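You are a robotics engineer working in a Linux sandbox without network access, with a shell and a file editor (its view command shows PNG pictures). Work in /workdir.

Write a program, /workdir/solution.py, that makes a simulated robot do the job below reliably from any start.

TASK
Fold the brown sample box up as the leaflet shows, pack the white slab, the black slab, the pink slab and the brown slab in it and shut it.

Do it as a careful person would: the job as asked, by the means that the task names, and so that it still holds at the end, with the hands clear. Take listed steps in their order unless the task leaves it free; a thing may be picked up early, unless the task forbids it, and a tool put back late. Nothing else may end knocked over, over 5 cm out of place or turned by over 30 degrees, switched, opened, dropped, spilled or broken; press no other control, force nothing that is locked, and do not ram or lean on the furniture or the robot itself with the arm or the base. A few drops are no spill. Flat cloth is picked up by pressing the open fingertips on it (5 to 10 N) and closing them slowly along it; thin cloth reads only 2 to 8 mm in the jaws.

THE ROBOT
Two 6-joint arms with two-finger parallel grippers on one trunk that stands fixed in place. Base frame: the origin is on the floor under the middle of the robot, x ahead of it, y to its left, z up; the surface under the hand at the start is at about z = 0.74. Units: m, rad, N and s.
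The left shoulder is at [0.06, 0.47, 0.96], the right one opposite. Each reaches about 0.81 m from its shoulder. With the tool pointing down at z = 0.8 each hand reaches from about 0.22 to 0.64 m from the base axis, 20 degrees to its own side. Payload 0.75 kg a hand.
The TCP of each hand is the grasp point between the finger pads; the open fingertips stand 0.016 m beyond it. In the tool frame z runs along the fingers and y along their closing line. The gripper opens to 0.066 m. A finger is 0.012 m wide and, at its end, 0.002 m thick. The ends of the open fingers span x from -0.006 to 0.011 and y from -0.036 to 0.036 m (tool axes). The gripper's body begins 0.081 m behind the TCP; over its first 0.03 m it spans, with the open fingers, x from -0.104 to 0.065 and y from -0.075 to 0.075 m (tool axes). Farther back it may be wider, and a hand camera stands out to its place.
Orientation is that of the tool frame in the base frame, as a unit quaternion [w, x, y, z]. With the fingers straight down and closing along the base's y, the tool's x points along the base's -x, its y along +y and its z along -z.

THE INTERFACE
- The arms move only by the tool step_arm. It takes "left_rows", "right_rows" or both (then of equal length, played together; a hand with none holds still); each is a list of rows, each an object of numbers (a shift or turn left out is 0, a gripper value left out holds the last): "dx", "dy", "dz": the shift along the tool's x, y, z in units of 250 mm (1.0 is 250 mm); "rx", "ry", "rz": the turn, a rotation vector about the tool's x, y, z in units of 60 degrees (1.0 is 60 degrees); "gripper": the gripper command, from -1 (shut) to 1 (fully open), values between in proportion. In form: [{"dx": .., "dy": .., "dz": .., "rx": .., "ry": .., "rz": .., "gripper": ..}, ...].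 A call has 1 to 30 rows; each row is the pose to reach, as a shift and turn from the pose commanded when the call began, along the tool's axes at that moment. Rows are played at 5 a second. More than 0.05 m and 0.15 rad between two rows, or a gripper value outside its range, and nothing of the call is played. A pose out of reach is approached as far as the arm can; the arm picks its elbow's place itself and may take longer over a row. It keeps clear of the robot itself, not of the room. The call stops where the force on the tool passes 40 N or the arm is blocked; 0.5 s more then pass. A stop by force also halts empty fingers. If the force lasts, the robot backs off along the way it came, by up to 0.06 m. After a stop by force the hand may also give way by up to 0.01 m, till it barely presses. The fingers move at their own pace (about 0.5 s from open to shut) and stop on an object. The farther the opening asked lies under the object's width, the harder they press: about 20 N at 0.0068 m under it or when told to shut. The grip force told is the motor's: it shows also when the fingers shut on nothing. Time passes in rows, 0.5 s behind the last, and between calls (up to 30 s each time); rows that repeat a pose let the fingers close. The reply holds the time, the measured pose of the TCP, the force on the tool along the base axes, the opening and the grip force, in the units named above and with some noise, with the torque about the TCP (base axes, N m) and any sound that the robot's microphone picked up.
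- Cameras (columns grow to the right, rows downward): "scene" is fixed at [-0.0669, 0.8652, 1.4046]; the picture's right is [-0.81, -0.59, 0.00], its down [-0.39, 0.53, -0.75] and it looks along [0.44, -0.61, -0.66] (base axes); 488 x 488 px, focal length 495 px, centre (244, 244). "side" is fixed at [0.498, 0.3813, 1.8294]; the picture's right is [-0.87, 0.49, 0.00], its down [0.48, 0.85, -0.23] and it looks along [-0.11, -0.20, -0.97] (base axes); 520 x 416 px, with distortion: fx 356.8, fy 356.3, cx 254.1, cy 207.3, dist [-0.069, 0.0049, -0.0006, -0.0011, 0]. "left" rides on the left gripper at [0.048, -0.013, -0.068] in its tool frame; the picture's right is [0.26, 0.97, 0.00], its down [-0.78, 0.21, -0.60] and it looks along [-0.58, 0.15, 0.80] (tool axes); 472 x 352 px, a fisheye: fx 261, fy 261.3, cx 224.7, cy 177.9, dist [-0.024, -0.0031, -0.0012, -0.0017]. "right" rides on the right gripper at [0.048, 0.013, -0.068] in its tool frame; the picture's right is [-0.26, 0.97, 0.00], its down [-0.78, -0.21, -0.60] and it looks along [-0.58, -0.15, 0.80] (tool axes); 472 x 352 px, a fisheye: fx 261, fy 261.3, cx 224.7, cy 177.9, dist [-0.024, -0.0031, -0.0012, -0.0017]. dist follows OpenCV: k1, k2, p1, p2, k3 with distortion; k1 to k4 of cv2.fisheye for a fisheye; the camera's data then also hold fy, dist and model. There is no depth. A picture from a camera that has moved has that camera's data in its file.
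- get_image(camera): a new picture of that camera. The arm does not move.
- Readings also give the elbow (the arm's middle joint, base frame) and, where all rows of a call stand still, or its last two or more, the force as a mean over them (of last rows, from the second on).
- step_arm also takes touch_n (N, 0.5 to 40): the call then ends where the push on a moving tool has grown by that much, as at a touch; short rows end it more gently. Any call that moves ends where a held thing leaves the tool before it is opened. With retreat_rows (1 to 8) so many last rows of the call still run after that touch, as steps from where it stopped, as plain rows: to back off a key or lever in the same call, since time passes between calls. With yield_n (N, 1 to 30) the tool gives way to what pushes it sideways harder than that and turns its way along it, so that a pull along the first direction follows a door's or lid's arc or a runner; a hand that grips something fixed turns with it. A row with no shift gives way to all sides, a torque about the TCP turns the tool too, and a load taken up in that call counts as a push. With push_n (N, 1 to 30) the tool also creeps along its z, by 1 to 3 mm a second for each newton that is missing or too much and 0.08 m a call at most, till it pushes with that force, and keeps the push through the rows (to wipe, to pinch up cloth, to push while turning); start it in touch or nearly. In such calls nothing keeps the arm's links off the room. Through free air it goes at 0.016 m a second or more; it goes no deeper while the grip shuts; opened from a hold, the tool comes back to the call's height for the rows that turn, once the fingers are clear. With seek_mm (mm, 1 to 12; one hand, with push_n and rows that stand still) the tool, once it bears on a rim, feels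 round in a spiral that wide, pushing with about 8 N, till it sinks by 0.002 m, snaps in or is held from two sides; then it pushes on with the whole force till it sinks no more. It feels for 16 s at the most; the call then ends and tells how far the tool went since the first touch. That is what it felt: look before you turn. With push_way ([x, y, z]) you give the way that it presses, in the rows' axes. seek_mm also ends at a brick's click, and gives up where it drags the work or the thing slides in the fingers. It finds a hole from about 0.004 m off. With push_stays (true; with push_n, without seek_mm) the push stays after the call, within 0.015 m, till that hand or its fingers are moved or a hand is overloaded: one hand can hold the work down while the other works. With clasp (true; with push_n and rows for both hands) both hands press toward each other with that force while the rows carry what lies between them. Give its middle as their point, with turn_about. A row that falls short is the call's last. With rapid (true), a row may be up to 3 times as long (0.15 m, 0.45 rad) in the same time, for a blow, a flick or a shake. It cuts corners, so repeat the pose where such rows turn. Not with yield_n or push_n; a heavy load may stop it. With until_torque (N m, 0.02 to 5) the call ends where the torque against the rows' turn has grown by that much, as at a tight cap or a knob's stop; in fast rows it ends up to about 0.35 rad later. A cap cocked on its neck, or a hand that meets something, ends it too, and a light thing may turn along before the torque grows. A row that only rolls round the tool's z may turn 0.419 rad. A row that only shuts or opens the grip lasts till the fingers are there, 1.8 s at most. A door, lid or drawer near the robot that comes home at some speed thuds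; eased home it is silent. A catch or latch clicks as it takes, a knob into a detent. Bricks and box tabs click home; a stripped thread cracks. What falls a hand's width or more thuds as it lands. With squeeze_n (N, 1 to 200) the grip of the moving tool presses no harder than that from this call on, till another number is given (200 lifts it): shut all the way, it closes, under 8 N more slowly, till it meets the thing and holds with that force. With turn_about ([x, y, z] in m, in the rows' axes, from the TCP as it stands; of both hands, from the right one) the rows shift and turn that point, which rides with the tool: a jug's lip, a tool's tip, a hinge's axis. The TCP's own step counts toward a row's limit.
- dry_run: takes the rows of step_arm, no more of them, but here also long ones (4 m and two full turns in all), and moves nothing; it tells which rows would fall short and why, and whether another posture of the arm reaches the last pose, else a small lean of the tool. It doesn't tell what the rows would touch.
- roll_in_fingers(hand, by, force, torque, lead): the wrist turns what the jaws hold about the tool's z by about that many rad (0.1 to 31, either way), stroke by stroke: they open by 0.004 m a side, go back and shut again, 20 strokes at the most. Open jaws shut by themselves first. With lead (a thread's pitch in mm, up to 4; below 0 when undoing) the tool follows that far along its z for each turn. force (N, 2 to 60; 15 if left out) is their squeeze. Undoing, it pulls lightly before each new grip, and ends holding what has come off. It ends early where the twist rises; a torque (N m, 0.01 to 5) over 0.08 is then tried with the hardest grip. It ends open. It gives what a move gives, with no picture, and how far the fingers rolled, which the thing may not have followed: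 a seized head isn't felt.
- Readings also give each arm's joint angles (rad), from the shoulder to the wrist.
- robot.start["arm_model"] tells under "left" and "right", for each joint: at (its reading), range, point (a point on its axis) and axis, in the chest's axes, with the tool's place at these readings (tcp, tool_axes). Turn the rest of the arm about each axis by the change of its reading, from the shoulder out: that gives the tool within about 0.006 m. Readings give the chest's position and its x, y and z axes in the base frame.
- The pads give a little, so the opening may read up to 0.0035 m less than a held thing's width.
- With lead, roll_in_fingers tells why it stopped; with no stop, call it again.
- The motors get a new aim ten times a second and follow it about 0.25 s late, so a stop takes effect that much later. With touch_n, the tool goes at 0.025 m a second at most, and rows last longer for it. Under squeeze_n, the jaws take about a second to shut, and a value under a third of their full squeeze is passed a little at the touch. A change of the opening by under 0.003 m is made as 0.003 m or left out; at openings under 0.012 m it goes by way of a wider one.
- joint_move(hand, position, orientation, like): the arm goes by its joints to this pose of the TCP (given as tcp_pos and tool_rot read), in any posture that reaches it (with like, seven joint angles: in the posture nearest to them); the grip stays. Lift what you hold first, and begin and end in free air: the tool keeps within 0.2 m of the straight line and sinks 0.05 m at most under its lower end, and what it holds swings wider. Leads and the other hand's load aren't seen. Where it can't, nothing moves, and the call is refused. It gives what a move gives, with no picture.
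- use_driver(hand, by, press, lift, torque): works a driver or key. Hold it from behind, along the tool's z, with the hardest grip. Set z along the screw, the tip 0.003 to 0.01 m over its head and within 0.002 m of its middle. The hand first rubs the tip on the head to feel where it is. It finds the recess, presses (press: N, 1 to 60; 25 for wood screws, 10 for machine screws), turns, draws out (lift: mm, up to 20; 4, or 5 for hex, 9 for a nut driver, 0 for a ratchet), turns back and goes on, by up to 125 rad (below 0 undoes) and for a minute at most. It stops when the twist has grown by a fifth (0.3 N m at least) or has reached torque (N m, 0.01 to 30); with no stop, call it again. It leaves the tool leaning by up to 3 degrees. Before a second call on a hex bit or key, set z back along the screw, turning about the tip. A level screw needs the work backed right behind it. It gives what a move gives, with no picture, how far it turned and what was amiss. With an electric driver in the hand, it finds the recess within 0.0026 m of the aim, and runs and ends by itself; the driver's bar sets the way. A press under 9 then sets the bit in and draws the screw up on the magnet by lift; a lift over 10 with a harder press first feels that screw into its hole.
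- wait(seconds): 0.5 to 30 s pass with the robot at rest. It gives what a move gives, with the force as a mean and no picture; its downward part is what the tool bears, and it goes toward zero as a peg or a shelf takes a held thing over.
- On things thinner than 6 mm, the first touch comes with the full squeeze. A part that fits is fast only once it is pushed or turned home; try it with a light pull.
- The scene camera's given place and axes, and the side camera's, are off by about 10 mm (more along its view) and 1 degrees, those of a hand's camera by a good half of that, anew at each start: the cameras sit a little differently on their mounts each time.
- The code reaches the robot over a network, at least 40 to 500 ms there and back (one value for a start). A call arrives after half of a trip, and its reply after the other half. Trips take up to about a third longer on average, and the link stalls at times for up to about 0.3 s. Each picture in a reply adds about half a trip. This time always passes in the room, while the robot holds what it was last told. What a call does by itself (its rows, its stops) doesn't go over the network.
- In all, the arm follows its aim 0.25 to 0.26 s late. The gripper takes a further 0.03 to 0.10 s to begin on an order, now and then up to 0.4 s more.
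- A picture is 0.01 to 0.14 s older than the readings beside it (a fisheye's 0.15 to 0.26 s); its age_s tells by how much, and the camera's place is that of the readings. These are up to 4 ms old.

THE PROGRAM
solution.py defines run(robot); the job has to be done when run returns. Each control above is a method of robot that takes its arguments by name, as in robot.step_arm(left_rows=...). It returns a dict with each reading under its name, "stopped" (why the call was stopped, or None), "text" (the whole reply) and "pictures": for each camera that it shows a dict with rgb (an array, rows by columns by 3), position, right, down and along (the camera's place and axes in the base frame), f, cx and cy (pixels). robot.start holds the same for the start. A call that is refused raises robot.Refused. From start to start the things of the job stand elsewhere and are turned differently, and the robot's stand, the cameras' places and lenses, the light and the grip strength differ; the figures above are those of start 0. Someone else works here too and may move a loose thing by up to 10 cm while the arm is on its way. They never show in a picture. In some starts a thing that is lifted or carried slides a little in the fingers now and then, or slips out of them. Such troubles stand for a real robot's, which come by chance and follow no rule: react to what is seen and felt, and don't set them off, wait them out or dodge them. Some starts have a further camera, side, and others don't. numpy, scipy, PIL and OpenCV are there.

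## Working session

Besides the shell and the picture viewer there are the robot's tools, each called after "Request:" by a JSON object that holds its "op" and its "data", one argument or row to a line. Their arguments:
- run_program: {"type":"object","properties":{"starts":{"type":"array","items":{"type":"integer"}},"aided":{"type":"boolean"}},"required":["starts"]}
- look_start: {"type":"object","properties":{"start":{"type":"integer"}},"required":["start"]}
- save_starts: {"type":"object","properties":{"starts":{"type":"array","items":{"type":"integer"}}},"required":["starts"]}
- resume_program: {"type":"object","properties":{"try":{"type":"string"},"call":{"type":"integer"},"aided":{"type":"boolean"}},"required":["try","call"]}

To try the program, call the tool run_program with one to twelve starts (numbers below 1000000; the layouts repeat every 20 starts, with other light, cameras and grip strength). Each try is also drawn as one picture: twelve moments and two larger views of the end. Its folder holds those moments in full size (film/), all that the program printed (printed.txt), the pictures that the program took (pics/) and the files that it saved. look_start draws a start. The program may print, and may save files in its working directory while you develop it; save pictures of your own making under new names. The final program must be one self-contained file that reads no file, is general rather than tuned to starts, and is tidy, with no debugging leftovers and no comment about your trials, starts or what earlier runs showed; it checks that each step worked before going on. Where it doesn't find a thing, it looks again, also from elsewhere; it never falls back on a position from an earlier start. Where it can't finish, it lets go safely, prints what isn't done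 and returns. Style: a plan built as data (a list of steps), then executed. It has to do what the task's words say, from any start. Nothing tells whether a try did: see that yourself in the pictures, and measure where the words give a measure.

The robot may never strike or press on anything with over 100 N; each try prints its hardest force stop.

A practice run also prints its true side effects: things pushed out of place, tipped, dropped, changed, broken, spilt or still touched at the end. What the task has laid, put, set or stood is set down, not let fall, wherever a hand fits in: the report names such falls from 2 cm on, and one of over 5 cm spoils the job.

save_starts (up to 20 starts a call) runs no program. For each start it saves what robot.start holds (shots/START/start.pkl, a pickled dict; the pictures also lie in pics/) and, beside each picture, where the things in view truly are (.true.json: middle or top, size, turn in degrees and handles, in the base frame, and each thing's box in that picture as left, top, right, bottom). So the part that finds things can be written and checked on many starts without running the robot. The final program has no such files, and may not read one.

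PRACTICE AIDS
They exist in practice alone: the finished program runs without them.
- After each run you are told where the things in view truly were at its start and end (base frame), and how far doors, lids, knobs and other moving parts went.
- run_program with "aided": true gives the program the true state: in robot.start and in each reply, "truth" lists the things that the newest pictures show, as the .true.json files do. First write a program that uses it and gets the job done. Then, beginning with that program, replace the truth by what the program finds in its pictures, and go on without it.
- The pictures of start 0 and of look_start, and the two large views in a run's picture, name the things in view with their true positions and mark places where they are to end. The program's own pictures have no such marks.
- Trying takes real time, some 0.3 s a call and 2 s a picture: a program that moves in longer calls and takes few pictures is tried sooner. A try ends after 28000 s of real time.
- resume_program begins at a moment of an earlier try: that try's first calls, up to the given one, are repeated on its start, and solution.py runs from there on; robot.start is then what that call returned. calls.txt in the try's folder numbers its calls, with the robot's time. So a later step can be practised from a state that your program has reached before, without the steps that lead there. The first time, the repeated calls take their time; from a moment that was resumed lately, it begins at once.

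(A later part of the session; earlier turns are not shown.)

```bash
cd /workdir/src; cat a_kin.py b_motion.py
```

```text
"""Folds the sample box as its leaflet shows, packs the four slabs and shuts the lid.

The left hand does the folding; the right hand brings each slab within its reach. The job is a list of steps (PLAN).
Each step is a script of moves, worked out from a model of the box that is fitted to the hand camera's pictures, and
each is checked in new pictures before the next begins. Lengths are in m; the angles of creases are in degrees.
"""
import math
import re
from collections import Counter, namedtuple
from functools import partial
from itertools import product
from types import SimpleNamespace

import cv2
import numpy as np
from scipy.ndimage import gaussian_filter1d, minimum_filter1d
from scipy.optimize import least_squares
from scipy.spatial.transform import Rotation

EX, EY, EZ = np.eye(3)
NONE = np.zeros(3)
HANDS = ("left", "right")
TABLE = 0.740


class Failed(Exception):
    """A try at a step went wrong."""


class NoRoom(Failed):
    """The arm cannot do a thing where the thing stands."""


class Lost(Exception):
    """A thing cannot be found."""


# ---------------------------------------------------------------- geometry

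def rot(v):
    return Rotation.from_rotvec(v).as_matrix()


def rotvec(R):
    return Rotation.from_matrix(R).as_rotvec()


def turn(axis, degrees):
    return rot(np.asarray(axis, float) * math.radians(degrees))


def Rx(a):
    c, s = math.cos(a), math.sin(a)
    return np.array([[1, 0, 0], [0, c, -s], [0, s, c]])


def Ry(a):
    c, s = math.cos(a), math.sin(a)
    return np.array([[c, 0, s], [0, 1, 0], [-s, 0, c]])


def Rz(a):
    c, s = math.cos(a), math.sin(a)
    return np.array([[c, -s, 0], [s, c, 0], [0, 0, 1]])


def unit(v):
    return np.asarray(v, float) / np.linalg.norm(v)


def flat(xy, z=0.0):
    return np.array([xy[0], xy[1], z])


def wrapped(angle, period=2 * math.pi):
    return (angle + period / 2) % period - period / 2


# ---------------------------------------------------------------- the arms' kinematics

SHOULDER = {"left": np.array([0.06, 0.47, 0.96]), "right": np.array([0.06, -0.47, 0.96])}
SIGNS = {"left": np.array([-1, 1, 1, -1, 1, -1]), "right": np.array([1, 1, 1, 1, 1, 1])}
UPPER, FORE, HAND, CRANK = 0.3059, 0.300, 0.1997, 0.1959
LIMITS = np.array([[-3.05, 3.05], [-1.81, 1.22], [0.04, 3.10], [-3.05, 3.05], [-1.83, 2.19], [-3.05, 3.05]])


def chain(hand, q):
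    """TCP place, tool axes, and the joints' points and axes; q: six angles in the right arm's signs."""
    R1 = Rz(q[0])
    shoulder = SHOULDER[hand]
    elbow = shoulder + R1 @ Ry(q[1] + CRANK)[:, 2] * UPPER
    R3 = R1 @ Ry(q[1] + q[2])
    wrist = elbow + R3[:, 2] * FORE
    R4 = R3 @ Rz(q[3])
    R6 = R4 @ Ry(q[4]) @ Rz(q[5])
    points = np.array([shoulder, shoulder, elbow, wrist, wrist, wrist])
    axes = np.array([EZ, R1[:, 1], R1[:, 1], R3[:, 2], R4[:, 1], R6[:, 2]])
    return wrist + R6[:, 2] * HAND, R6, points, axes


def fk(hand, q):
    return chain(hand, q)[:2]


def jacobian(hand, q):
    p, _, points, axes = chain(hand, q)
    return np.vstack([np.cross(axes, p - points).T, axes.T])


def ik(hand, p, R):
    """The two elbow-up postures that give a pose, whatever the joints' ranges; none if it is too far away."""
    w = p - R[:, 2] * HAND - SHOULDER[hand]
    d = np.linalg.norm(w)
    if not 0.1 < d < UPPER + FORE - 0.002:
        return []
    q0 = math.atan2(w[1], w[0])
    lean = math.atan2(math.hypot(w[0], w[1]), w[2])
    q1 = lean - math.acos((UPPER ** 2 + d * d - FORE ** 2) / (2 * UPPER * d)) - CRANK
    q2 = math.pi - math.acos((UPPER ** 2 + FORE ** 2 - d * d) / (2 * UPPER * FORE)) + CRANK
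    M = (Rz(q0) @ Ry(q1 + q2)).T @ R
    q4 = math.atan2(math.hypot(M[0, 2], M[1, 2]), M[2, 2])
    q3, q5 = math.atan2(M[1, 2], M[0, 2]), math.atan2(M[2, 1], -M[2, 0])
    return [np.array([q0, q1, q2, q3, q4, q5]),
            np.array([q0, q1, q2, wrapped(q3 + math.pi), -q4, wrapped(q5 + math.pi)])]


def leeway(q):
    """How far the postures keep from the ends of the joints' ranges."""
    return np.minimum(q - LIMITS[:, 0], LIMITS[:, 1] - q).min()


def joints_of(reply, hand):
    return np.delete(np.array(reply[hand + "_joint angles"], float), 2) * SIGNS[hand]


def pose_of(reply, hand):
    w, x, y, z = reply[hand + "_tool_rot"]
    return np.array(reply[hand + "_tcp_pos"], float), Rotation.from_quat([x, y, z, w]).as_matrix()


# ---------------------------------------------------------------- moving

TIP, TIP_X, OPEN = 0.016, 0.0027, 0.066
# How far each joint rests from its command (rad): at no load, and more for each m of the links' levers.
SAG = np.array([[0, -0.0017, -0.002, -0.0004, -0.0005, -0.001], [0, -0.0214, -0.0073, -0.08, -0.025, 0]])
FRICTION = np.array([[0.0025, 0.0085, 0.0059, 0.0015, 0.004, 0.0033], [0, 0.0112, 0.002, 0, 0, 0]])
LINK_WEIGHTS = np.array([[0, 1, 0, 0, 0, 0], [0, 1, 1, 0, 0, 0], [0, 1.3, 1.3, 1.3, 1.3, 0]])
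STIFFNESS = np.array([80.0, 180.0, 330.0, 20.0, 50.0, 20.0])
ROW_KEYS = ("dx", "dy", "dz", "rx", "ry", "rz")
FINGERS = np.array([(TIP_X, y, TIP) for y in (-0.003, 0.003)] + list(product((-0.02, 0.025), (-0.021, 0.021), [-0.04])))
GRIPPER = np.array([(0.06, 0, -0.06)] + list(product((-0.104, 0.065), (-0.075, 0.075), (-0.081, -0.111))))
NEAREST_X, PLATFORM_TOP, FARTHEST_X = 0.188, 0.868, 0.575

# A pose of the tool, with the jaws' gap and the force that the fingertips are to press down with.
Pose = namedtuple("Pose", "p R gap press", defaults=(0.0,))
# Poses to pass through: the longest step and turn per row, the squeeze, whether the jaws are to wait for the arm,
# and the range that the gap has to lie in afterwards.
Move = namedtuple("Move", "path step turn squeeze in_step holds", defaults=(0.025, 0.11, 200, False, None))
Row = namedtuple("Row", "q gap press side command")


def between(a, b, step, angle):
    """Poses from a to b, without a."""
    w = rotvec(b.R @ a.R.T)
    n = max(1, math.ceil(max(np.linalg.norm(b.p - a.p) / step, np.linalg.norm(w) / angle,
                             abs(b.press - a.press) / 5) - 1e-6))
    return [Pose(a.p + (b.p - a.p) * s, rot(w * s) @ a.R, a.gap + (b.gap - a.gap) * s,
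                 a.press + (b.press - a.press) * s) for s in np.arange(1, n + 1) / n]


def hull(pose):
    """Points round the gripper, the two fingertips first."""
    return np.vstack([FINGERS + np.sign(FINGERS) * EY * pose.gap / 2, GRIPPER]) @ pose.R.T + pose.p


def on_platform(pose):
    """How far the gripper would reach into the robot's own platform."""
    x, _, z = hull(pose).T
    return max(0, np.max(np.minimum(NEAREST_X - x, PLATFORM_TOP - z)))


def cramped(pose):
    """How far the gripper would reach into the table, or into where the leaflet may stand."""
    x, y, z = hull(pose).T
    return max(0, TABLE + 0.003 - z[2:].min(), np.max(np.minimum(x - FARTHEST_X - 0.35 * (z - TABLE), y + 0.03)))


def levers(hand, q):
    """The weighted levers of upper arm, forearm and hand about each joint."""
    p, _, points, axes = chain(hand, q)
    middles = (points[1:4] + np.vstack([points[2:4], p])) / 2
    return np.sum(np.cross(axes, points - middles[:, None])[..., 2] * LINK_WEIGHTS, 0)


class Arm:
    """One arm's aim, and the command that makes its soft joints come to rest on that aim."""

    def __init__(self, hand, reply, world):
        self.hand, self.world = hand, world
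        self.read(reply)
        self.bias = np.zeros((2, 6))
        self.last = self.row(Row(self.q, self.gap, 0.0, np.zeros(6), None), self.q, self.gap, 0.0)

    def read(self, reply):
        self.q = joints_of(reply, self.hand)
        self.gap = reply[self.hand + "_finger_gap"]

    def pose_at(self, q, gap, press=0.0):
        """Where the tool truly is when the joints read q."""
        error = self.world.x[self.hand]
        p, R = fk(self.hand, q + error[:6])
        return Pose(p + error[6:9], R, gap, press)

    @property
    def aim(self):
        return self.pose_at(*self.last[:3])

    def postures(self, pose):
        error = self.world.x[self.hand]
        return [q - error[:6] for q in ik(self.hand, pose.p - error[6:9], pose.R)]

    def solve(self, pose, near):
        q = min(self.postures(pose), key=lambda q: np.sum(wrapped(q - near) ** 2), default=None)
        if q is None:
            raise Failed("the %s hand cannot reach %s" % (self.hand, pose.p.round(3)))
        return near + wrapped(q - near)

    def bend(self, pose, q):
        """The joints that come nearest to the pose with the forearm's roll as it is in q."""
        q, free, weight = q.copy(), [0, 1, 2, 4, 5], np.array([100.0] * 3 + [1.0] * 3)
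        for _ in range(5):
            here = self.pose_at(q, pose.gap)
            miss = np.r_[pose.p - here.p, rotvec(pose.R @ here.R.T)] * weight
            q[free] += np.linalg.lstsq(jacobian(self.hand, q)[:, free] * weight[:, None], miss, rcond=None)[0]
        return q

    def follow(self, poses, start):
        """The joints along the poses; where the wrist comes straight, it passes through instead of whirling."""
        qs = [start]
        for pose in poses:
            qs.append(self.solve(pose, qs[-1]))
        bends = np.array(qs)[:, 4]
        if np.abs(bends).min() > 0.13 and bends[0] * bends[-1] > 0:
            return qs[1:]
        end = min(self.postures(poses[-1]), key=lambda q: abs(wrapped(q[3] - start[3])))
        roll = wrapped(end[3] - start[3]) * np.clip(abs(end[4]) / 0.1 - 1, 0, 1)
        share = np.cumsum([np.linalg.norm(a[:3] - b[:3]) + 1e-6 for a, b in zip(qs, qs[1:])])
        qs = [start]
        for pose, s in zip(poses, share / share[-1]):
            qs.append(self.bend(pose, np.r_[qs[-1][:3], start[3] + roll * s, qs[-1][4:]]))
        return qs[1:]

    def track(self, move, pose, q):
        """The poses and joints of a move's rows, spaced more closely if a joint would have to hurry."""
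        def spaced(factor):
            poses = [p for a, b in zip([pose] + move.path, move.path)
                     for p in between(a, b, move.step / factor, move.turn / factor)]
            return poses, self.follow(poses, q)

        poses, qs = spaced(1)
        hurry = np.abs(np.diff([q] + qs, axis=0)).max() / 0.25
        return (poses, qs) if hurry < 1 else spaced(min(4, 2 * hurry))

    def awkwardness(self, moves, start):
        """How badly the moves suit the arm when it begins them in this posture."""
        poses, qs = [moves[0].path[0]], [start]
        try:
            for move in moves:
                more_poses, more_qs = self.track(move, poses[-1], qs[-1])
                poses, qs = poses + more_poses, qs + more_qs
        except Failed:
            return math.inf
        qs = np.array(qs)
        if leeway(qs) < 0.03:
            return math.inf
        astray = max(np.linalg.norm(self.pose_at(q, 0).R - pose.R) for q, pose in zip(qs, poses))
        barred = max(on_platform(Pose(*fk(self.hand, q), pose.gap)) for q, pose in zip(qs, poses))
        return (2000 * barred + 100 * max(map(cramped, poses)) + 10 * astray + 5 * max(0, 0.3 - leeway(qs))
                + 2 * max(0, 0.35 - np.abs(qs[:, 4]).min()) + 5 * max(0, 0.5 - qs[:, 2].min())
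                + 0.2 * np.abs(qs[:, 3]).max() + 0.1 * np.abs(qs[:, 5]).max())

    def easiest(self, scripts, easy=0.0):
        """The awkwardness, index and first posture of the first easy list of moves, or else of the easiest."""
        best = (math.inf, None, None)
        for index, moves in enumerate(scripts):
            for q in self.postures(moves[0].path[0]):
                best = min(best, (self.awkwardness(moves, q), index, q), key=lambda option: option[0])
            if best[0] < easy:
                break
        return best

    def row(self, last, q, gap, press):
        side = np.clip(last.side + (q - last.q) / 0.002, -1, 1)
        load = jacobian(self.hand, q).T @ np.r_[-EZ, np.cross(fk(self.hand, q)[1][:, 2] * TIP, -EZ)] * press
        lever = levers(self.hand, q)
        sag, friction = self.bias + [SAG[0] + SAG[1] * lever, FRICTION[0] + FRICTION[1] * np.abs(lever)]
        return Row(q, gap, press, side, fk(self.hand, q + sag + friction * side + load / STIFFNESS))

    def rows(self, move):
        rows = [self.last]
        for pose, q in zip(*self.track(move, self.aim, self.last.q)):
            old = rows[-1]
            for count in range(max(1, math.ceil(np.abs(q - old.q).max() / 0.25)), 100):
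                new = [old]
                for s in np.arange(1, count + 1) / count:
                    new.append(self.row(new[-1], *(a + (b - a) * s for a, b in zip(old, (q, pose.gap, pose.press)))))
                if all(np.linalg.norm(a.command[0] - b.command[0]) < 0.04
                       and np.linalg.norm(rotvec(a.command[1] @ b.command[1].T)) < 0.14 for a, b in zip(new, new[1:])):
                    break
            rows += new[1:]
        if move.in_step:
            return [row._replace(gap=before.gap) for before, row in zip(rows, rows[1:] + rows[-1:])]
        return rows[1:]

    def trim(self, gain=0.25):
        """In free air: learns what is left between aim and reading, for the way that each joint has just gone."""
        left = np.clip(self.last.q - self.q, -0.02, 0.02) * (np.abs(self.last.side) > 0.9)
        self.bias = self.bias + gain / 2 * np.array([left, left * self.last.side])


class Body:
    """Moves the arms."""

    def __init__(self, robot, world):
        self.robot, self.reply = robot, robot.start
        self.arms = {hand: Arm(hand, robot.start, world) for hand in HANDS}

    def call(self, control, **arguments):
        try:
            self.reply = getattr(self.robot, control)(**arguments)
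        except self.robot.Refused as refusal:
            raise Failed(str(refusal))
        for arm in self.arms.values():
            arm.read(self.reply)
        return self.reply

    def play(self, hand, move):
        """Makes the move; it has failed if the arm is stopped or the jaws do not hold what they should."""
        arm = self.arms[hand]
        rows, restarts = arm.rows(move), 0
        while rows:
            p0, R0 = arm.last.command
            part = [dict(zip(ROW_KEYS, np.r_[R0.T @ (p - p0) / 0.25, rotvec(R0.T @ R) / math.radians(60)].tolist()),
                         gripper=float(np.clip(2 * gap / OPEN - 1, -1, 1))) for _, gap, _, _, (p, R) in rows[:30]]
            reply = self.call("step_arm", squeeze_n=move.squeeze, **{hand + "_rows": part})
            short = re.search(r"out of reach.*", reply["text"])
            trouble = reply["stopped"] or (short and short.group(0))
            found = re.search(r"row (\d+)", reply["stopped"] or "")
            done = min(int(found.group(1)), len(part)) if found else len(part)
            arm.last, rows = rows[done - 1], rows[done - bool(trouble):]
            if trouble:
                arm.last = arm.last._replace(q=arm.q, press=0.0, command=pose_of(reply, hand))
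                restarts += 1
                if move.holds or "left the tool" not in trouble or restarts > 4:
                    raise Failed(trouble)
        if move.holds and not move.holds[0] < arm.gap < move.holds[1]:
            raise Failed("the %s hand's jaws stand at %.1f mm" % (hand, arm.gap * 1000))

    def travel(self, hand, q):
        """Goes through free air to a posture, straight in the joints."""
        arm = self.arms[hand]
        row = arm.row(arm.last, q, arm.last.gap, 0.0)
        reply = self.call("joint_move", hand=hand, position=row.command[0].tolist(),
                          orientation=np.roll(Rotation.from_matrix(row.command[1]).as_quat(), 1).tolist(),
                          like=np.insert(q * SIGNS[hand], 2, 0).tolist())
        arm.last = row
        if reply["stopped"] or np.abs(wrapped(arm.q - q)).max() > 0.3:
            arm.last = row._replace(q=arm.q, command=pose_of(reply, hand) if reply["stopped"] else row.command)
            raise Failed(reply["stopped"] or "the %s arm took another posture" % hand)
```

```bash
cd /workdir/src; cat c_box.py d_vision.py
```

```text
# ---------------------------------------------------------------- the blank

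CARD = 0.003


def both(half):
    return half + [(-x, y) for x, y in half[::-1]]


def build_panels():
    """name: (parent, a point of its crease, the way out from the crease, outline), all in the flat blank."""
    panels = {
        "base": (None, (0, 0), (0, 1), both([(.0915, -.0965), (.0915, .0965)])),
        "front": ("base", (0, -.0965), (0, -1), both([(.0915, -.1476), (.0915, -.0965)])),
        "rim": ("front", (0, -.1476), (0, -1), both([(.088, -.1544), (.088, -.1476)])),
        "inner": ("rim", (0, -.1544), (0, -1), both([(.085, -.2035), (.0865, -.1544)])),
        "back": ("base", (0, .0965), (0, 1), both([(.088, .0965), (.088, .147)])),
        "lid": ("back", (0, .147), (0, 1), both([(.0868, .147), (.0868, .3295)])),
        "flap": ("lid", (0, .3295), (0, 1), both([(.082, .3295), (.070, .373)])),
    }
    for mark, s in (("+", 1), ("-", -1)):
        def mine(outline, t=1):
            return [(s * x, t * y) for x, y in outline][::s * t]
        panels["side" + mark] = ("base", (s * .0915, 0), (s, 0),
                                 mine([(.0915, -.0933), (.1418, -.0933), (.1418, .0933), (.0915, .0933)]))
        for name, t in (("front ear", -1), ("back ear", 1)):
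            panels[name + mark] = ("side" + mark, (s * .117, t * .0933), (0, t),
                                   mine([(.095, .0933), (.140, .0933), (.140, .135), (.130, .152), (.095, .152)], t))
        panels["wing" + mark] = ("lid", (s * .0868, .24), (s, 0),
                                 mine([(.0868, .153), (.106, .162), (.120, .178), (.130, .200), (.130, .3075),
                                       (.0868, .3245)]))
    return panels


PANELS = build_panels()
NAMES = list(PANELS)
CREASES = NAMES[1:]
# The creases that the tabs of the inner wall lock.
LOCKED = {"front": 90, "rim": 76, "inner": 103, "side+": 89, "side-": 89, "front ear+": 90, "front ear-": 90}


def fold(place, angles):
    """For each panel (R, t) that takes a point of the flat blank's middle plane to where it is now."""
    frames = {"base": (Rz(place[2]), np.array([place[0], place[1], TABLE + CARD / 2]))}
    for name in CREASES:
        parent, point, out, _ = PANELS[name]
        turn = Rx(angles[name] * out[1]) if out[1] else Ry(-angles[name] * out[0])
        R, t = frames[parent]
        frames[name] = (R @ turn, t + R @ (flat(point) - turn @ flat(point)))
    return frames


class Shape:
    """The box at a place (x, y, turn) with its creases at given angles. Its own Y points to the lid."""

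    def __init__(self, place, angles):
        self.place, self.angles = np.array(place, float), dict(angles)
        self.frames = fold(place, {name: math.radians(angle) for name, angle in angles.items()})

    def changed(self, angles=(), place=None):
        return Shape(self.place if place is None else place, {**self.angles, **dict(angles)})

    def may_give(self, name):
        """Whether a crease can shift by itself: it is not locked, and its panel does not lie flat on the table."""
        if name in LOCKED and self.angles["front"] > 80 or name == "base":
            return False
        return self.angles[name] > 5 or self.may_give(PANELS[name][0])

    def way(self, X, Y, Z=0.0):
        return Rz(self.place[2]) @ np.array([X, Y, Z], float)

    def point(self, X, Y, Z=0.0):
        return flat(self.place, TABLE) + self.way(X, Y, Z)

    def own(self, point):
        """A point's X and Y."""
        return (flat(point) - flat(self.place)) @ Rz(self.place[2])[:, :2]

    def on(self, name, spot):
        R, t = self.frames[name]
        return R @ flat(spot) + t

    def crease(self, name):
        """A point of the crease, and the axis that folds it further."""
        parent, point, out, _ = PANELS[name]
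        return self.on(parent, point), self.frames[parent][0] @ np.cross(flat(out), EZ)


def edge_marks(spacing=0.007):
    """Points along all cuts and creases: place, direction, panel, and whether it is on a crease."""
    def on_crease(name, a, b):
        _, point, out, _ = PANELS[name]
        return all(abs(np.dot(np.subtract(c, point), out)) < 1e-4 for c in (a, b))

    marks = []
    for index, (name, (parent, _, _, outline)) in enumerate(PANELS.items()):
        for a, b in zip(outline, outline[1:] + outline[:1]):
            if any(PANELS[child][0] == name and on_crease(child, a, b) for child in CREASES):
                continue
            count = int(math.dist(a, b) / spacing)
            for i in range(count):
                marks.append((flat(a) + (flat(b) - flat(a)) * (i + 0.5) / count, unit(flat(b) - flat(a)), index,
                              parent is not None and on_crease(name, a, b)))
    return [np.array(column) for column in zip(*marks)]


MARK, MARK_ALONG, MARK_PANEL, MARK_CREASE = edge_marks()


def carry(frames, points, directions=False):
    R, t = (np.array(part)[MARK_PANEL] for part in zip(*(frames[name] for name in NAMES)))
    return np.einsum("nij,nj->ni", R, points) + (0 if directions else t)


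def first_hit(frames, eye, points):
    """How far along the way from the eye to each point (1 at the point) a panel comes first."""
    nearest = np.full(len(points), np.inf)
    for name, (R, t) in frames.items():
        start, way = (eye - t) @ R, (points - eye) @ R
        share = -start[2] / np.where(np.abs(way[:, 2]) < 1e-9, 1e-9, way[:, 2])
        spot = start[:2] + way[:, :2] * share[:, None]
        corners = np.array(PANELS[name][3])
        side, off = np.roll(corners, -1, 0) - corners, spot[:, None] - corners
        inside = np.all(side[:, 0] * off[..., 1] - side[:, 1] * off[..., 0] >= 0, axis=1) & (share > 0)
        nearest = np.where(inside, np.minimum(nearest, share), nearest)
    return nearest


# ---------------------------------------------------------------- the slabs
# A slab's place is (x, y, turn of its short side, height of its foot).

SLAB_SIZE, BOARD = np.array([0.050, 0.070, 0.020]), 0.749
# A slab's tints against the table's; the weights of the first two that set it apart from what it lies on;
# and its bed in the box.
Slab = namedtuple("Slab", "look apart bed")
SLABS = {"white": Slab((-0.11, -0.22, 0.25, 0.03), (4.8, -7.2), (0.036, 0.043)),
         "black": Slab((-0.11, -0.25, -1.0, 0.005), (4.0, -6.0), (-0.036, 0.043)),
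         "pink": Slab((0.08, -0.18, -0.03, 0.03), (3.2, -4.4), (0.036, -0.037)),
         "brown": Slab((0.2, 0.02, -0.48, 0.005), (5.0, -3.0), (-0.036, -0.037))}
LOOK_SPREAD = (0.07, 0.11, 0.35, 0.015)


def slab_marks():
    """Points along the twelve edges, and the normals of the two faces that meet at each."""
    marks = []
    for axis, s, t in product(range(3), (-1, 1), (-1, 1)):
        along, a, b = np.roll(np.eye(3), -axis, 0)
        count = round(SLAB_SIZE[axis] / 0.006)
        for share in (np.arange(count) + 1) / (count + 1) - 0.5:
            marks.append(((along * share + (s * a + t * b + EZ) / 2) * SLAB_SIZE, (s * a, t * b)))
    return [np.array(column) for column in zip(*marks)]


SLAB_MARK, SLAB_FACES = slab_marks()


def on_slab(place, points):
    return points @ Rz(place[2]).T + flat(place, place[3])


# ---------------------------------------------------------------- pictures

def sample(image, uv):
    flat_uv = uv.reshape(len(uv), -1, 2).astype(np.float32)
    return cv2.remap(image, flat_uv[..., 0], flat_uv[..., 1], cv2.INTER_LINEAR).reshape(uv.shape[:-1])


def tints(rgb):
    """Red over green, green over blue and brightness, as logarithms."""
    return np.log(rgb + 4) @ np.float32([[1, 0, 1 / 3], [-1, 1, 1 / 3], [0, -1, 1 / 3]])


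def normals(along, outward):
    n = np.stack([along[:, 1], -along[:, 0]], 1) / (np.linalg.norm(along, axis=1)[:, None] + 1e-9)
    return n * np.where(np.sum(n * outward, 1) < 0, -1, 1)[:, None]


class View:
    """A picture with its lens, the joint readings of its arm, and the features that tell card from wood."""

    def __init__(self, name, picture, joints=None, gap=OPEN):
        self.name, self.lens, self.joints, self.gap = name, picture, joints, gap
        u, _, vt = np.linalg.svd(np.array([picture["right"], picture["down"], picture["along"]], float).T)
        self.told = (np.array(picture["position"], float), u @ vt)
        self.wobble = np.zeros(6)
        self.rgb = cv2.GaussianBlur(picture["rgb"].astype(np.float32), (0, 0), 0.7)
        self.log = np.log(self.rgb + 4)
        self.red = self.log @ np.float32([1, -1.3, 0.3])
        self.light = self.log.mean(2)
        warmth = cv2.GaussianBlur(self.log[..., 0] - self.log[..., 2], (0, 0), 1)
        self.warm = (warmth > 0.45 * np.percentile(warmth, 75)).astype(np.float32)
        self.wood = np.median(tints(self.rgb[(self.warm > 0) & (self.light > np.percentile(self.light, 55))]), 0)

    def free(self, mount):
        """1 where the picture is not hidden by the fingers."""
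        free = np.ones(self.light.shape, np.float32)
        for s in (-1, 1) if mount else ():
            points = np.array([(TIP_X + a * (0.006 + 0.33 * d), s * (self.gap / 2 + b * (0.003 + 0.35 * d)), TIP - d)
                               for d in np.arange(-0.001, 0.075, 0.005) for a in (-1, 1) for b in (-0.1, 1)])
            cv2.fillConvexPoly(free, cv2.convexHull(self.project(mount, points).astype(np.int32)), 0)
        return cv2.erode(free, np.ones((5, 5)))

    def pixels(self, q):
        """Where points given in the camera's own axes show."""
        lens, (x, y, z) = self.lens, np.moveaxis(q, -1, 0)
        if lens.get("model") == "fisheye":
            r = np.hypot(x, y) + 1e-12
            angle = np.arctan2(r, z)
            gain = angle * np.polyval(np.r_[1, lens["dist"][:4]][::-1], np.minimum(angle, 1.3) ** 2) / r
            u, v = x * gain, y * gain
        else:
            u, v = x / np.maximum(z, 0.01), y / np.maximum(z, 0.01)
            if lens.get("dist") is not None:
                k1, k2, p1, p2, k3 = lens["dist"]
                r2 = np.minimum(u * u + v * v, 2)
                gain = 1 + r2 * (k1 + r2 * (k2 + r2 * k3))
                u, v = (u * gain + 2 * p1 * u * v + p2 * (r2 + 2 * u * u),
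                        v * gain + p1 * (r2 + 2 * v * v) + 2 * p2 * u * v)
        return np.stack([lens["f"] * u + lens["cx"], lens.get("fy", lens["f"]) * v + lens["cy"]], -1)

    def project(self, camera, points):
        return self.pixels((points - camera[0]) @ camera[1])


def finger_outline():
    """Points, directions and outward ways of the open fingers' outline, in the tool's axes."""
    rows = []
    for s in (-1, 1):
        rows += [([x, s * .033, TIP], [1, 0, 0], [0, -s, 0]) for x in (.0003, .0027, .0052)]
        for d in np.arange(.003, .036, .003):
            rows.append(([-.0021 - .31 * d, s * (.033 + .07 * d), TIP - d], [-.31, s * .07, -1], [-1, -s, 0]))
            rows.append(([.0076 + .235 * d, s * (.0356 + .325 * d), TIP - d], [.235, s * .325, -1], [1, 0, 0]))
    return [np.array(column, float) for column in zip(*rows)]


def find_mount(view):
    """The hand camera's place and axes on the tool, from the open fingers in its picture, and how well they fit."""
    (points, along, outward), (p, R) = finger_outline(), fk(view.name, view.joints)
    place, axes = told = (R.T @ (view.told[0] - p), R.T @ view.told[1])
    image = view.rgb[..., 0].copy()
    uv = view.project(told, points)
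    n = normals(view.project(told, points + along * .001) - uv, view.project(told, points + outward * .001) - uv)
    steps = np.arange(-.0165, .0166, .0015)
    shifts = np.array(np.meshgrid(steps, steps, steps * 1.3)).reshape(3, -1).T
    uv = view.project(told, points[None] - shifts[:, None])
    place = place + shifts[np.clip(sample(image, uv + 3 * n) - sample(image, uv - 3 * n), -20, 40).sum(1).argmax()]
    for reach in (5, 3, 2):
        uv, d = view.project((place, axes), points), np.arange(-reach - 4, reach + 4.1, .25)
        rise = gaussian_filter1d(sample(image, uv[:, None] + d[:, None] * n[:, None]), 3, axis=1, order=1)[:, 16:-16]
        found, weight = uv + d[16:-16][rise.argmax(1)][:, None] * n, np.clip(rise.max(1) / 2 - .3, 0, 1)
        fit = least_squares(lambda t: np.sum((view.project((t, axes), points) - found) * n, 1) * weight, place,
                            loss="soft_l1", f_scale=0.5, x_scale=0.01)
        place = fit.x
    return place, axes, float(np.mean(weight * (np.abs(fit.fun) < 1)))


OUTLINE, CREASE, STEP = range(3)
# An arm's errors: its joints' zeros, its shoulder's place, and its camera's turn about the fingertips.
ARM_SPREAD = np.array([.035, .015, .015, .045, .035, .04, .008, .008, .005, .01, .01])
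LENS_SPREAD = np.array([.015] * 3 + [.015] * 3)
# How far the pictures bear a model out: the weight of the evidence, and the share of its edges that are found.
Fit = namedtuple("Fit", "score share")
WOBBLE = {True: np.array([.0006] * 3 + [.0025] * 3), False: np.array([.0005] * 3 + [.0005] * 3)}


class World:
    """What is known: the errors of arms and fixed cameras, the box's place, and the angle of each crease."""

    def __init__(self):
        self.x = {"box": np.zeros(3), "left": np.zeros(11), "right": np.zeros(11), "scene": np.zeros(6),
                  "side": np.zeros(6), **{name: np.zeros(1) for name in CREASES}}
        self.mount = {}

    def learn_mount(self, views):
        places, axes, _ = zip(*sorted(map(find_mount, views), key=lambda mount: -mount[2])[:3])
        self.mount[views[0].name] = (np.median(places, 0), axes[0])

    @property
    def box(self):
        return Shape(self.x["box"], {name: math.degrees(self.x[name][0]) for name in CREASES})

    @box.setter
    def box(self, shape):
        self.x.update({name: np.radians([angle]) for name, angle in shape.angles.items()}, box=shape.place.copy())

    def frames(self, x=None):
        x = x or self.x
        return fold(x["box"], {name: float(x[name][0]) for name in CREASES})

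    def camera(self, view, x=None, wobble=None):
        error = (x or self.x)[view.name]
        if view.name in HANDS:
            p, R = fk(view.name, view.joints + error[:6])
            (place, axes), turned = self.mount[view.name], R @ Rx(error[9]) @ Ry(error[10])
            t, R = p + error[6:9] + turned @ place, turned @ axes
        else:
            t, R = view.told[0] + error[:3], rot(error[3:]) @ view.told[1]
        wobble = view.wobble if wobble is None else wobble
        return t + wobble[:3], rot(wobble[3:]) @ R

    def edges(self, view, x=None):
        """The model's edges as the view should show them: points in the blank, pixels, and their kind."""
        frames, camera = self.frames(x), self.camera(view, x)
        middle, along = carry(frames, MARK), carry(frames, MARK_ALONG, True)
        face = carry(frames, np.tile(EZ, (len(MARK), 1)), True)
        out, sight = np.cross(along, face), middle - camera[0]
        far = np.linalg.norm(sight, axis=1)
        across = np.cross(along, sight)
        across *= (np.sign(np.sum(across * out, 1)) / np.linalg.norm(across, axis=1))[:, None]
        lift = np.where(MARK_CREASE, -np.sign(np.sum(face * sight, 1)), np.sign(np.sum(face * across, 1)))
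        points = middle + face * (lift * CARD / 2)[:, None]
        seen = first_hit(frames, camera[0], middle) * far > far - 0.005
        beyond, before = (first_hit(frames, camera[0], points + s * across * 0.005) for s in (1, -1))
        free = np.isinf(beyond) != np.isinf(before)
        across = np.where((free & np.isinf(before))[:, None], -across, across)
        bent = np.array([0] + [abs((x or self.x)[name][0]) for name in CREASES])[MARK_PANEL] > 0.35
        kind = np.where(free, OUTLINE, np.where(MARK_CREASE & ~bent, CREASE, STEP))
        slit = ~free & ~MARK_CREASE & (np.abs(np.minimum(beyond, 9) - np.minimum(before, 8)) * far < 0.012)
        uv = view.project(camera, points)
        run = view.project(camera, points + along * .003) - view.project(camera, points - along * .003)
        n = normals(run, view.project(camera, points + across * .002) - uv)
        inside = np.all((uv > 3) & (uv < np.array(view.red.shape[::-1]) - 4), axis=1)
        local = MARK + EZ * (lift * CARD / 2)[:, None]
        return SimpleNamespace(use=seen & ~slit & inside, points=points, across=across, uv=uv, run=run, n=n, kind=kind,
                               points_at=lambda x: carry(self.frames(x), local))

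    def slab_edges(self, view, name):
        """The slab's outline as the view should show it."""
        camera, place = self.camera(view), self.x[name]
        points = on_slab(place, SLAB_MARK)
        facing = np.einsum("nij,nj->ni", SLAB_FACES @ Rz(place[2]).T, camera[0] - points) > 0
        uv = view.project(camera, points)
        run = view.project(camera, on_slab(place, SLAB_MARK + 0.005 * np.cross(*SLAB_FACES.swapaxes(0, 1)))) - uv
        return SimpleNamespace(use=facing[:, 0] != facing[:, 1], uv=uv, run=run, n=normals(run, uv - uv.mean(0)),
                               kind=np.full(len(uv), OUTLINE), points_at=lambda x: on_slab(x[name], SLAB_MARK))

    def match(self, view, thing, reach):
        """Looks across each of the thing's edges, up to `reach` pixels, for the place that looks most like it."""
        edges = self.edges(view) if thing == "box" else self.slab_edges(view, thing)
        d = np.arange(-reach - 4, reach + 4.1, 0.5)
        line = edges.uv[:, None] + d[:, None] * edges.n[:, None]
        run = edges.run * np.maximum(1, 4 / (np.linalg.norm(edges.run, axis=1) + 1e-6))[:, None]

        def profile(image):
            return sum(sample(image, line + a * run[:, None]) for a in (-.6, -.3, 0, .3, .6)) / 5

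        visible = view.free(self.mount.get(view.name))
        if thing == "box":
            light, kind, visible = profile(view.light), edges.kind[:, None], visible * view.warm
            outline = -gaussian_filter1d(profile(view.red), 3, axis=1, order=1) / 0.0035
            crease = gaussian_filter1d(light, 3, axis=1, order=2) / 0.003
            step = np.abs(gaussian_filter1d(light, 2.5, axis=1, order=1)) / 0.015
            answer = np.where(kind == OUTLINE, outline, np.where(kind == CREASE, crease, step))
        else:
            stone = np.clip(profile((tints(view.rgb) - view.wood)[..., :2] @ np.float32(SLABS[thing].apart)), 0, 1)
            answer = -gaussian_filter1d(stone, 3, axis=1, order=1) / 0.04
        clear = (minimum_filter1d(profile(visible), 15, axis=1) > 0.95) & edges.use[:, None]
        d, answer = d[8:-8], (answer * clear)[:, 8:-8]
        best = np.argmax(np.minimum(answer, 1.5 + 0.1 * answer) * np.exp(-0.5 * (d / reach) ** 2), 1)
        edges.weight = np.clip(answer[np.arange(len(best)), best] - 0.3, 0, 1) * (
            (edges.kind == OUTLINE) | (reach <= 6))
        edges.found, edges.clear = edges.uv + d[best][:, None] * edges.n, clear[:, clear.shape[1] // 2]
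        edges.view, edges.hangs_on = view, [view.name, thing] + CREASES * (thing == "box")
        return edges

    def misses(self, edges, x=None, wobble=None):
        uv = edges.view.project(self.camera(edges.view, x, wobble), edges.points_at(x or self.x))
        return np.sum((uv - edges.found) * edges.n, 1)

    def fit(self, views, priors, reaches=(12, 8, 5, 3, 2)):
        """Fits the named unknowns (name: (mean, spread)) to the edges in the views."""
        things = [name for name in priors if name in SLABS] or ["box"]
        slots = [(name, i) for name in priors for i in range(len(self.x[name]))]
        mean = np.concatenate([np.broadcast_to(m, len(self.x[name])) for name, (m, _) in priors.items()])
        firm = np.concatenate([np.broadcast_to(s, len(self.x[name])) for name, (_, s) in priors.items()]
                              + [WOBBLE[view.name in HANDS] for view in views]) ** -2.0
        for reach in reaches:
            matches = [self.match(view, thing, reach) for view in views for thing in things]
            for _ in range(2):
                H, g = np.diag(firm), firm * np.concatenate(
                    [np.concatenate([self.x[name] for name in priors]) - mean] + [view.wobble for view in views])
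                for edges in matches:
                    miss = self.misses(edges)
                    J = np.zeros((len(miss), len(firm)))
                    for j, (name, i) in enumerate(slots):
                        if name in edges.hangs_on:
                            x = dict(self.x, **{name: self.x[name] + 1e-5 * np.eye(len(self.x[name]))[i]})
                            J[:, j] = (self.misses(edges, x) - miss) / 1e-5
                    for i in range(6):
                        J[:, len(slots) + 6 * views.index(edges.view) + i] = (self.misses(
                            edges, wobble=edges.view.wobble + 1e-5 * np.eye(6)[i]) - miss) / 1e-5
                    weight = edges.weight / (1 + (miss / max(1, reach / 3)) ** 2) / max(1, reach / 4)
                    H, g = H + J.T @ (J * weight[:, None]), g + J.T @ (weight * miss)
                move = -np.linalg.solve(H, g)
                for j, (name, i) in enumerate(slots):
                    self.x[name] = self.x[name] + move[j] * np.eye(len(self.x[name]))[i]
                for k, view in enumerate(views):
                    view.wobble = view.wobble + move[len(slots) + 6 * k:][:6]
        return self.tally(matches)

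    def tally(self, matches, within=1.5):
        found = np.concatenate([(edges.weight > 0.2) & (np.abs(self.misses(edges)) < within) for edges in matches])
        plain = np.concatenate([edges.clear & (edges.kind != CREASE) for edges in matches])
        good, seen = found.sum(), (found | plain).sum()
        return Fit(good - 1.3 * (seen - good), good / max(30, seen))

    def settle(self, views, guesses, loose):
        """Finds the box's shape, starting from the guesses, of which the first is the likeliest. The loose creases
        may be far from any of them."""
        def refined(shape, reaches):
            self.box = shape
            for view in views:
                view.wobble = np.zeros(6)
            priors = {name: (self.x[name].copy(), 0.15 if name in loose else 0.04)
                      for name in CREASES if name in loose or shape.may_give(name)}
            return self.fit(views, dict(priors, box=(shape.place, (0.01, 0.01, 0.05))), reaches), self.box

        def evidence(shape):
            self.box = shape
            return self.tally([self.match(view, "box", 3) for view in views], 2.5).score

        def best(first, *others):
            other = max(others, key=lambda result: result[0], default=first)
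            return other if other[0].score > first[0].score + 4 * len(views) else first

        shape = swung = refined(best(*(refined(guess, (16, 10, 6, 3, 2)) for guess in guesses))[1], (3, 2))[1]
        for name in loose:
            swung = max((swung.changed({name: angle}) for angle in np.arange(0, 106, 3.0)), key=evidence)
        fit, self.box = best(refined(shape, (3, 2)), refined(swung, (6, 3, 2)))
        return fit

    def spot_slab(self, view, name, middle, span, foot=BOARD):
        """How well the best place within `span` of a point fits the slab's colour and size, and that place."""
        cell, camera = 0.002, self.camera(view)
        steps = np.arange(-span - 0.05, span + 0.05, cell)
        grid = np.dstack(np.meshgrid(middle[0] + steps, middle[1] + steps, [foot + SLAB_SIZE[2]])).astype(float)
        uv = view.project(camera, grid).astype(np.float32)
        top = cv2.remap(cv2.GaussianBlur(view.rgb, (0, 0), 1), uv[..., 0], uv[..., 1], cv2.INTER_LINEAR)
        free = sample(view.free(self.mount.get(view.name)), uv) * ((grid - camera[0]) @ camera[1][:, 2] > 0)
        tint, light = tints(cv2.GaussianBlur(top, (0, 0), 2)) - view.wood, tints(top)[..., 2]
        grain = np.abs(light - cv2.GaussianBlur(light, (0, 0), 1.5))
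        speckle = cv2.medianBlur(np.uint8(grain.clip(0, 1) * 255), 7) / 255
        look = np.dstack([tint, np.minimum(speckle, 0.03)])
        alike = np.exp(-0.5 * np.sum(((look - SLABS[name].look) / LOOK_SPREAD) ** 2, 2)) * free
        stone = np.clip(tint[..., :2] @ SLABS[name].apart, 0, 1) * free
        spots, best = np.dstack(np.meshgrid(*[np.arange(-30, 31) * cell] * 2)), (-1, None)
        for yaw in np.radians(np.arange(0, 180, 7.5)):
            beyond = np.max(np.abs(spots @ Rz(yaw)[:2, :2]) - SLAB_SIZE[:2] / 2, 2)
            inside, ring = beyond < -0.002, (beyond > 0.004) & (beyond < 0.016)
            score = (cv2.filter2D(alike, -1, inside / inside.sum())
                     - cv2.filter2D(np.maximum(alike, stone), -1, ring / ring.sum()))[25:-25, 25:-25]
            row, column = np.unravel_index(score.argmax(), score.shape)
            if score[row, column] > best[0]:
                best = (score[row, column], np.r_[grid[row + 25, column + 25, :2], yaw, foot])
        return best

    def sweep(self, views, places, width=0.008):
        """How well the box's outline, as it is folded now, fits each of the places (x, y, turn)."""
        total, here = np.zeros(len(places)), self.x["box"]
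        for view in views:
            edges, camera = self.edges(view), self.camera(view)
            pick = np.flatnonzero((edges.kind == OUTLINE) & (edges.use | (view.name not in HANDS)))[::2]
            if not len(pick):
                continue
            blur = width * view.lens["f"] / np.linalg.norm(camera[0] - [here[0], here[1], TABLE]) / 2
            warm = cv2.GaussianBlur(view.warm, (0, 0), blur)
            red = cv2.GaussianBlur(view.red * view.warm, (0, 0), blur) / (warm + 1e-3)
            pairs = np.concatenate([edges.points[pick] + s * width * edges.across[pick] for s in (-1, 1)])
            pairs = pairs - flat(here)
            for turn in np.unique(places[:, 2]):
                rows = np.flatnonzero(places[:, 2] == turn)
                uv = view.project(camera, (pairs @ Rz(turn - here[2]).T)[None] + (places[rows] * [1, 1, 0])[:, None])
                (a, b), (wa, wb) = np.split(sample(red, uv), 2, 1), np.split(sample(warm, uv) > 0.7, 2, 1)
                total[rows] += np.sum(np.clip((a - b) / 0.03, -1, 1) * wa * wb - 0.1 * ~wa, 1)
        return total

    def search(self, views, middle, span, turn_span, step=0.008, turn_step=0.05):
        shifts = np.arange(-span, span + 1e-6, step)
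        places = middle + np.array(np.meshgrid(shifts, shifts, np.arange(-turn_span, turn_span + 1e-6, turn_step))
                                   ).reshape(3, -1).T
        self.x["box"] = np.array(middle, float)
        scores = self.sweep(views, places, step)
        self.x["box"] = places[scores.argmax()]
        return scores.max()
```

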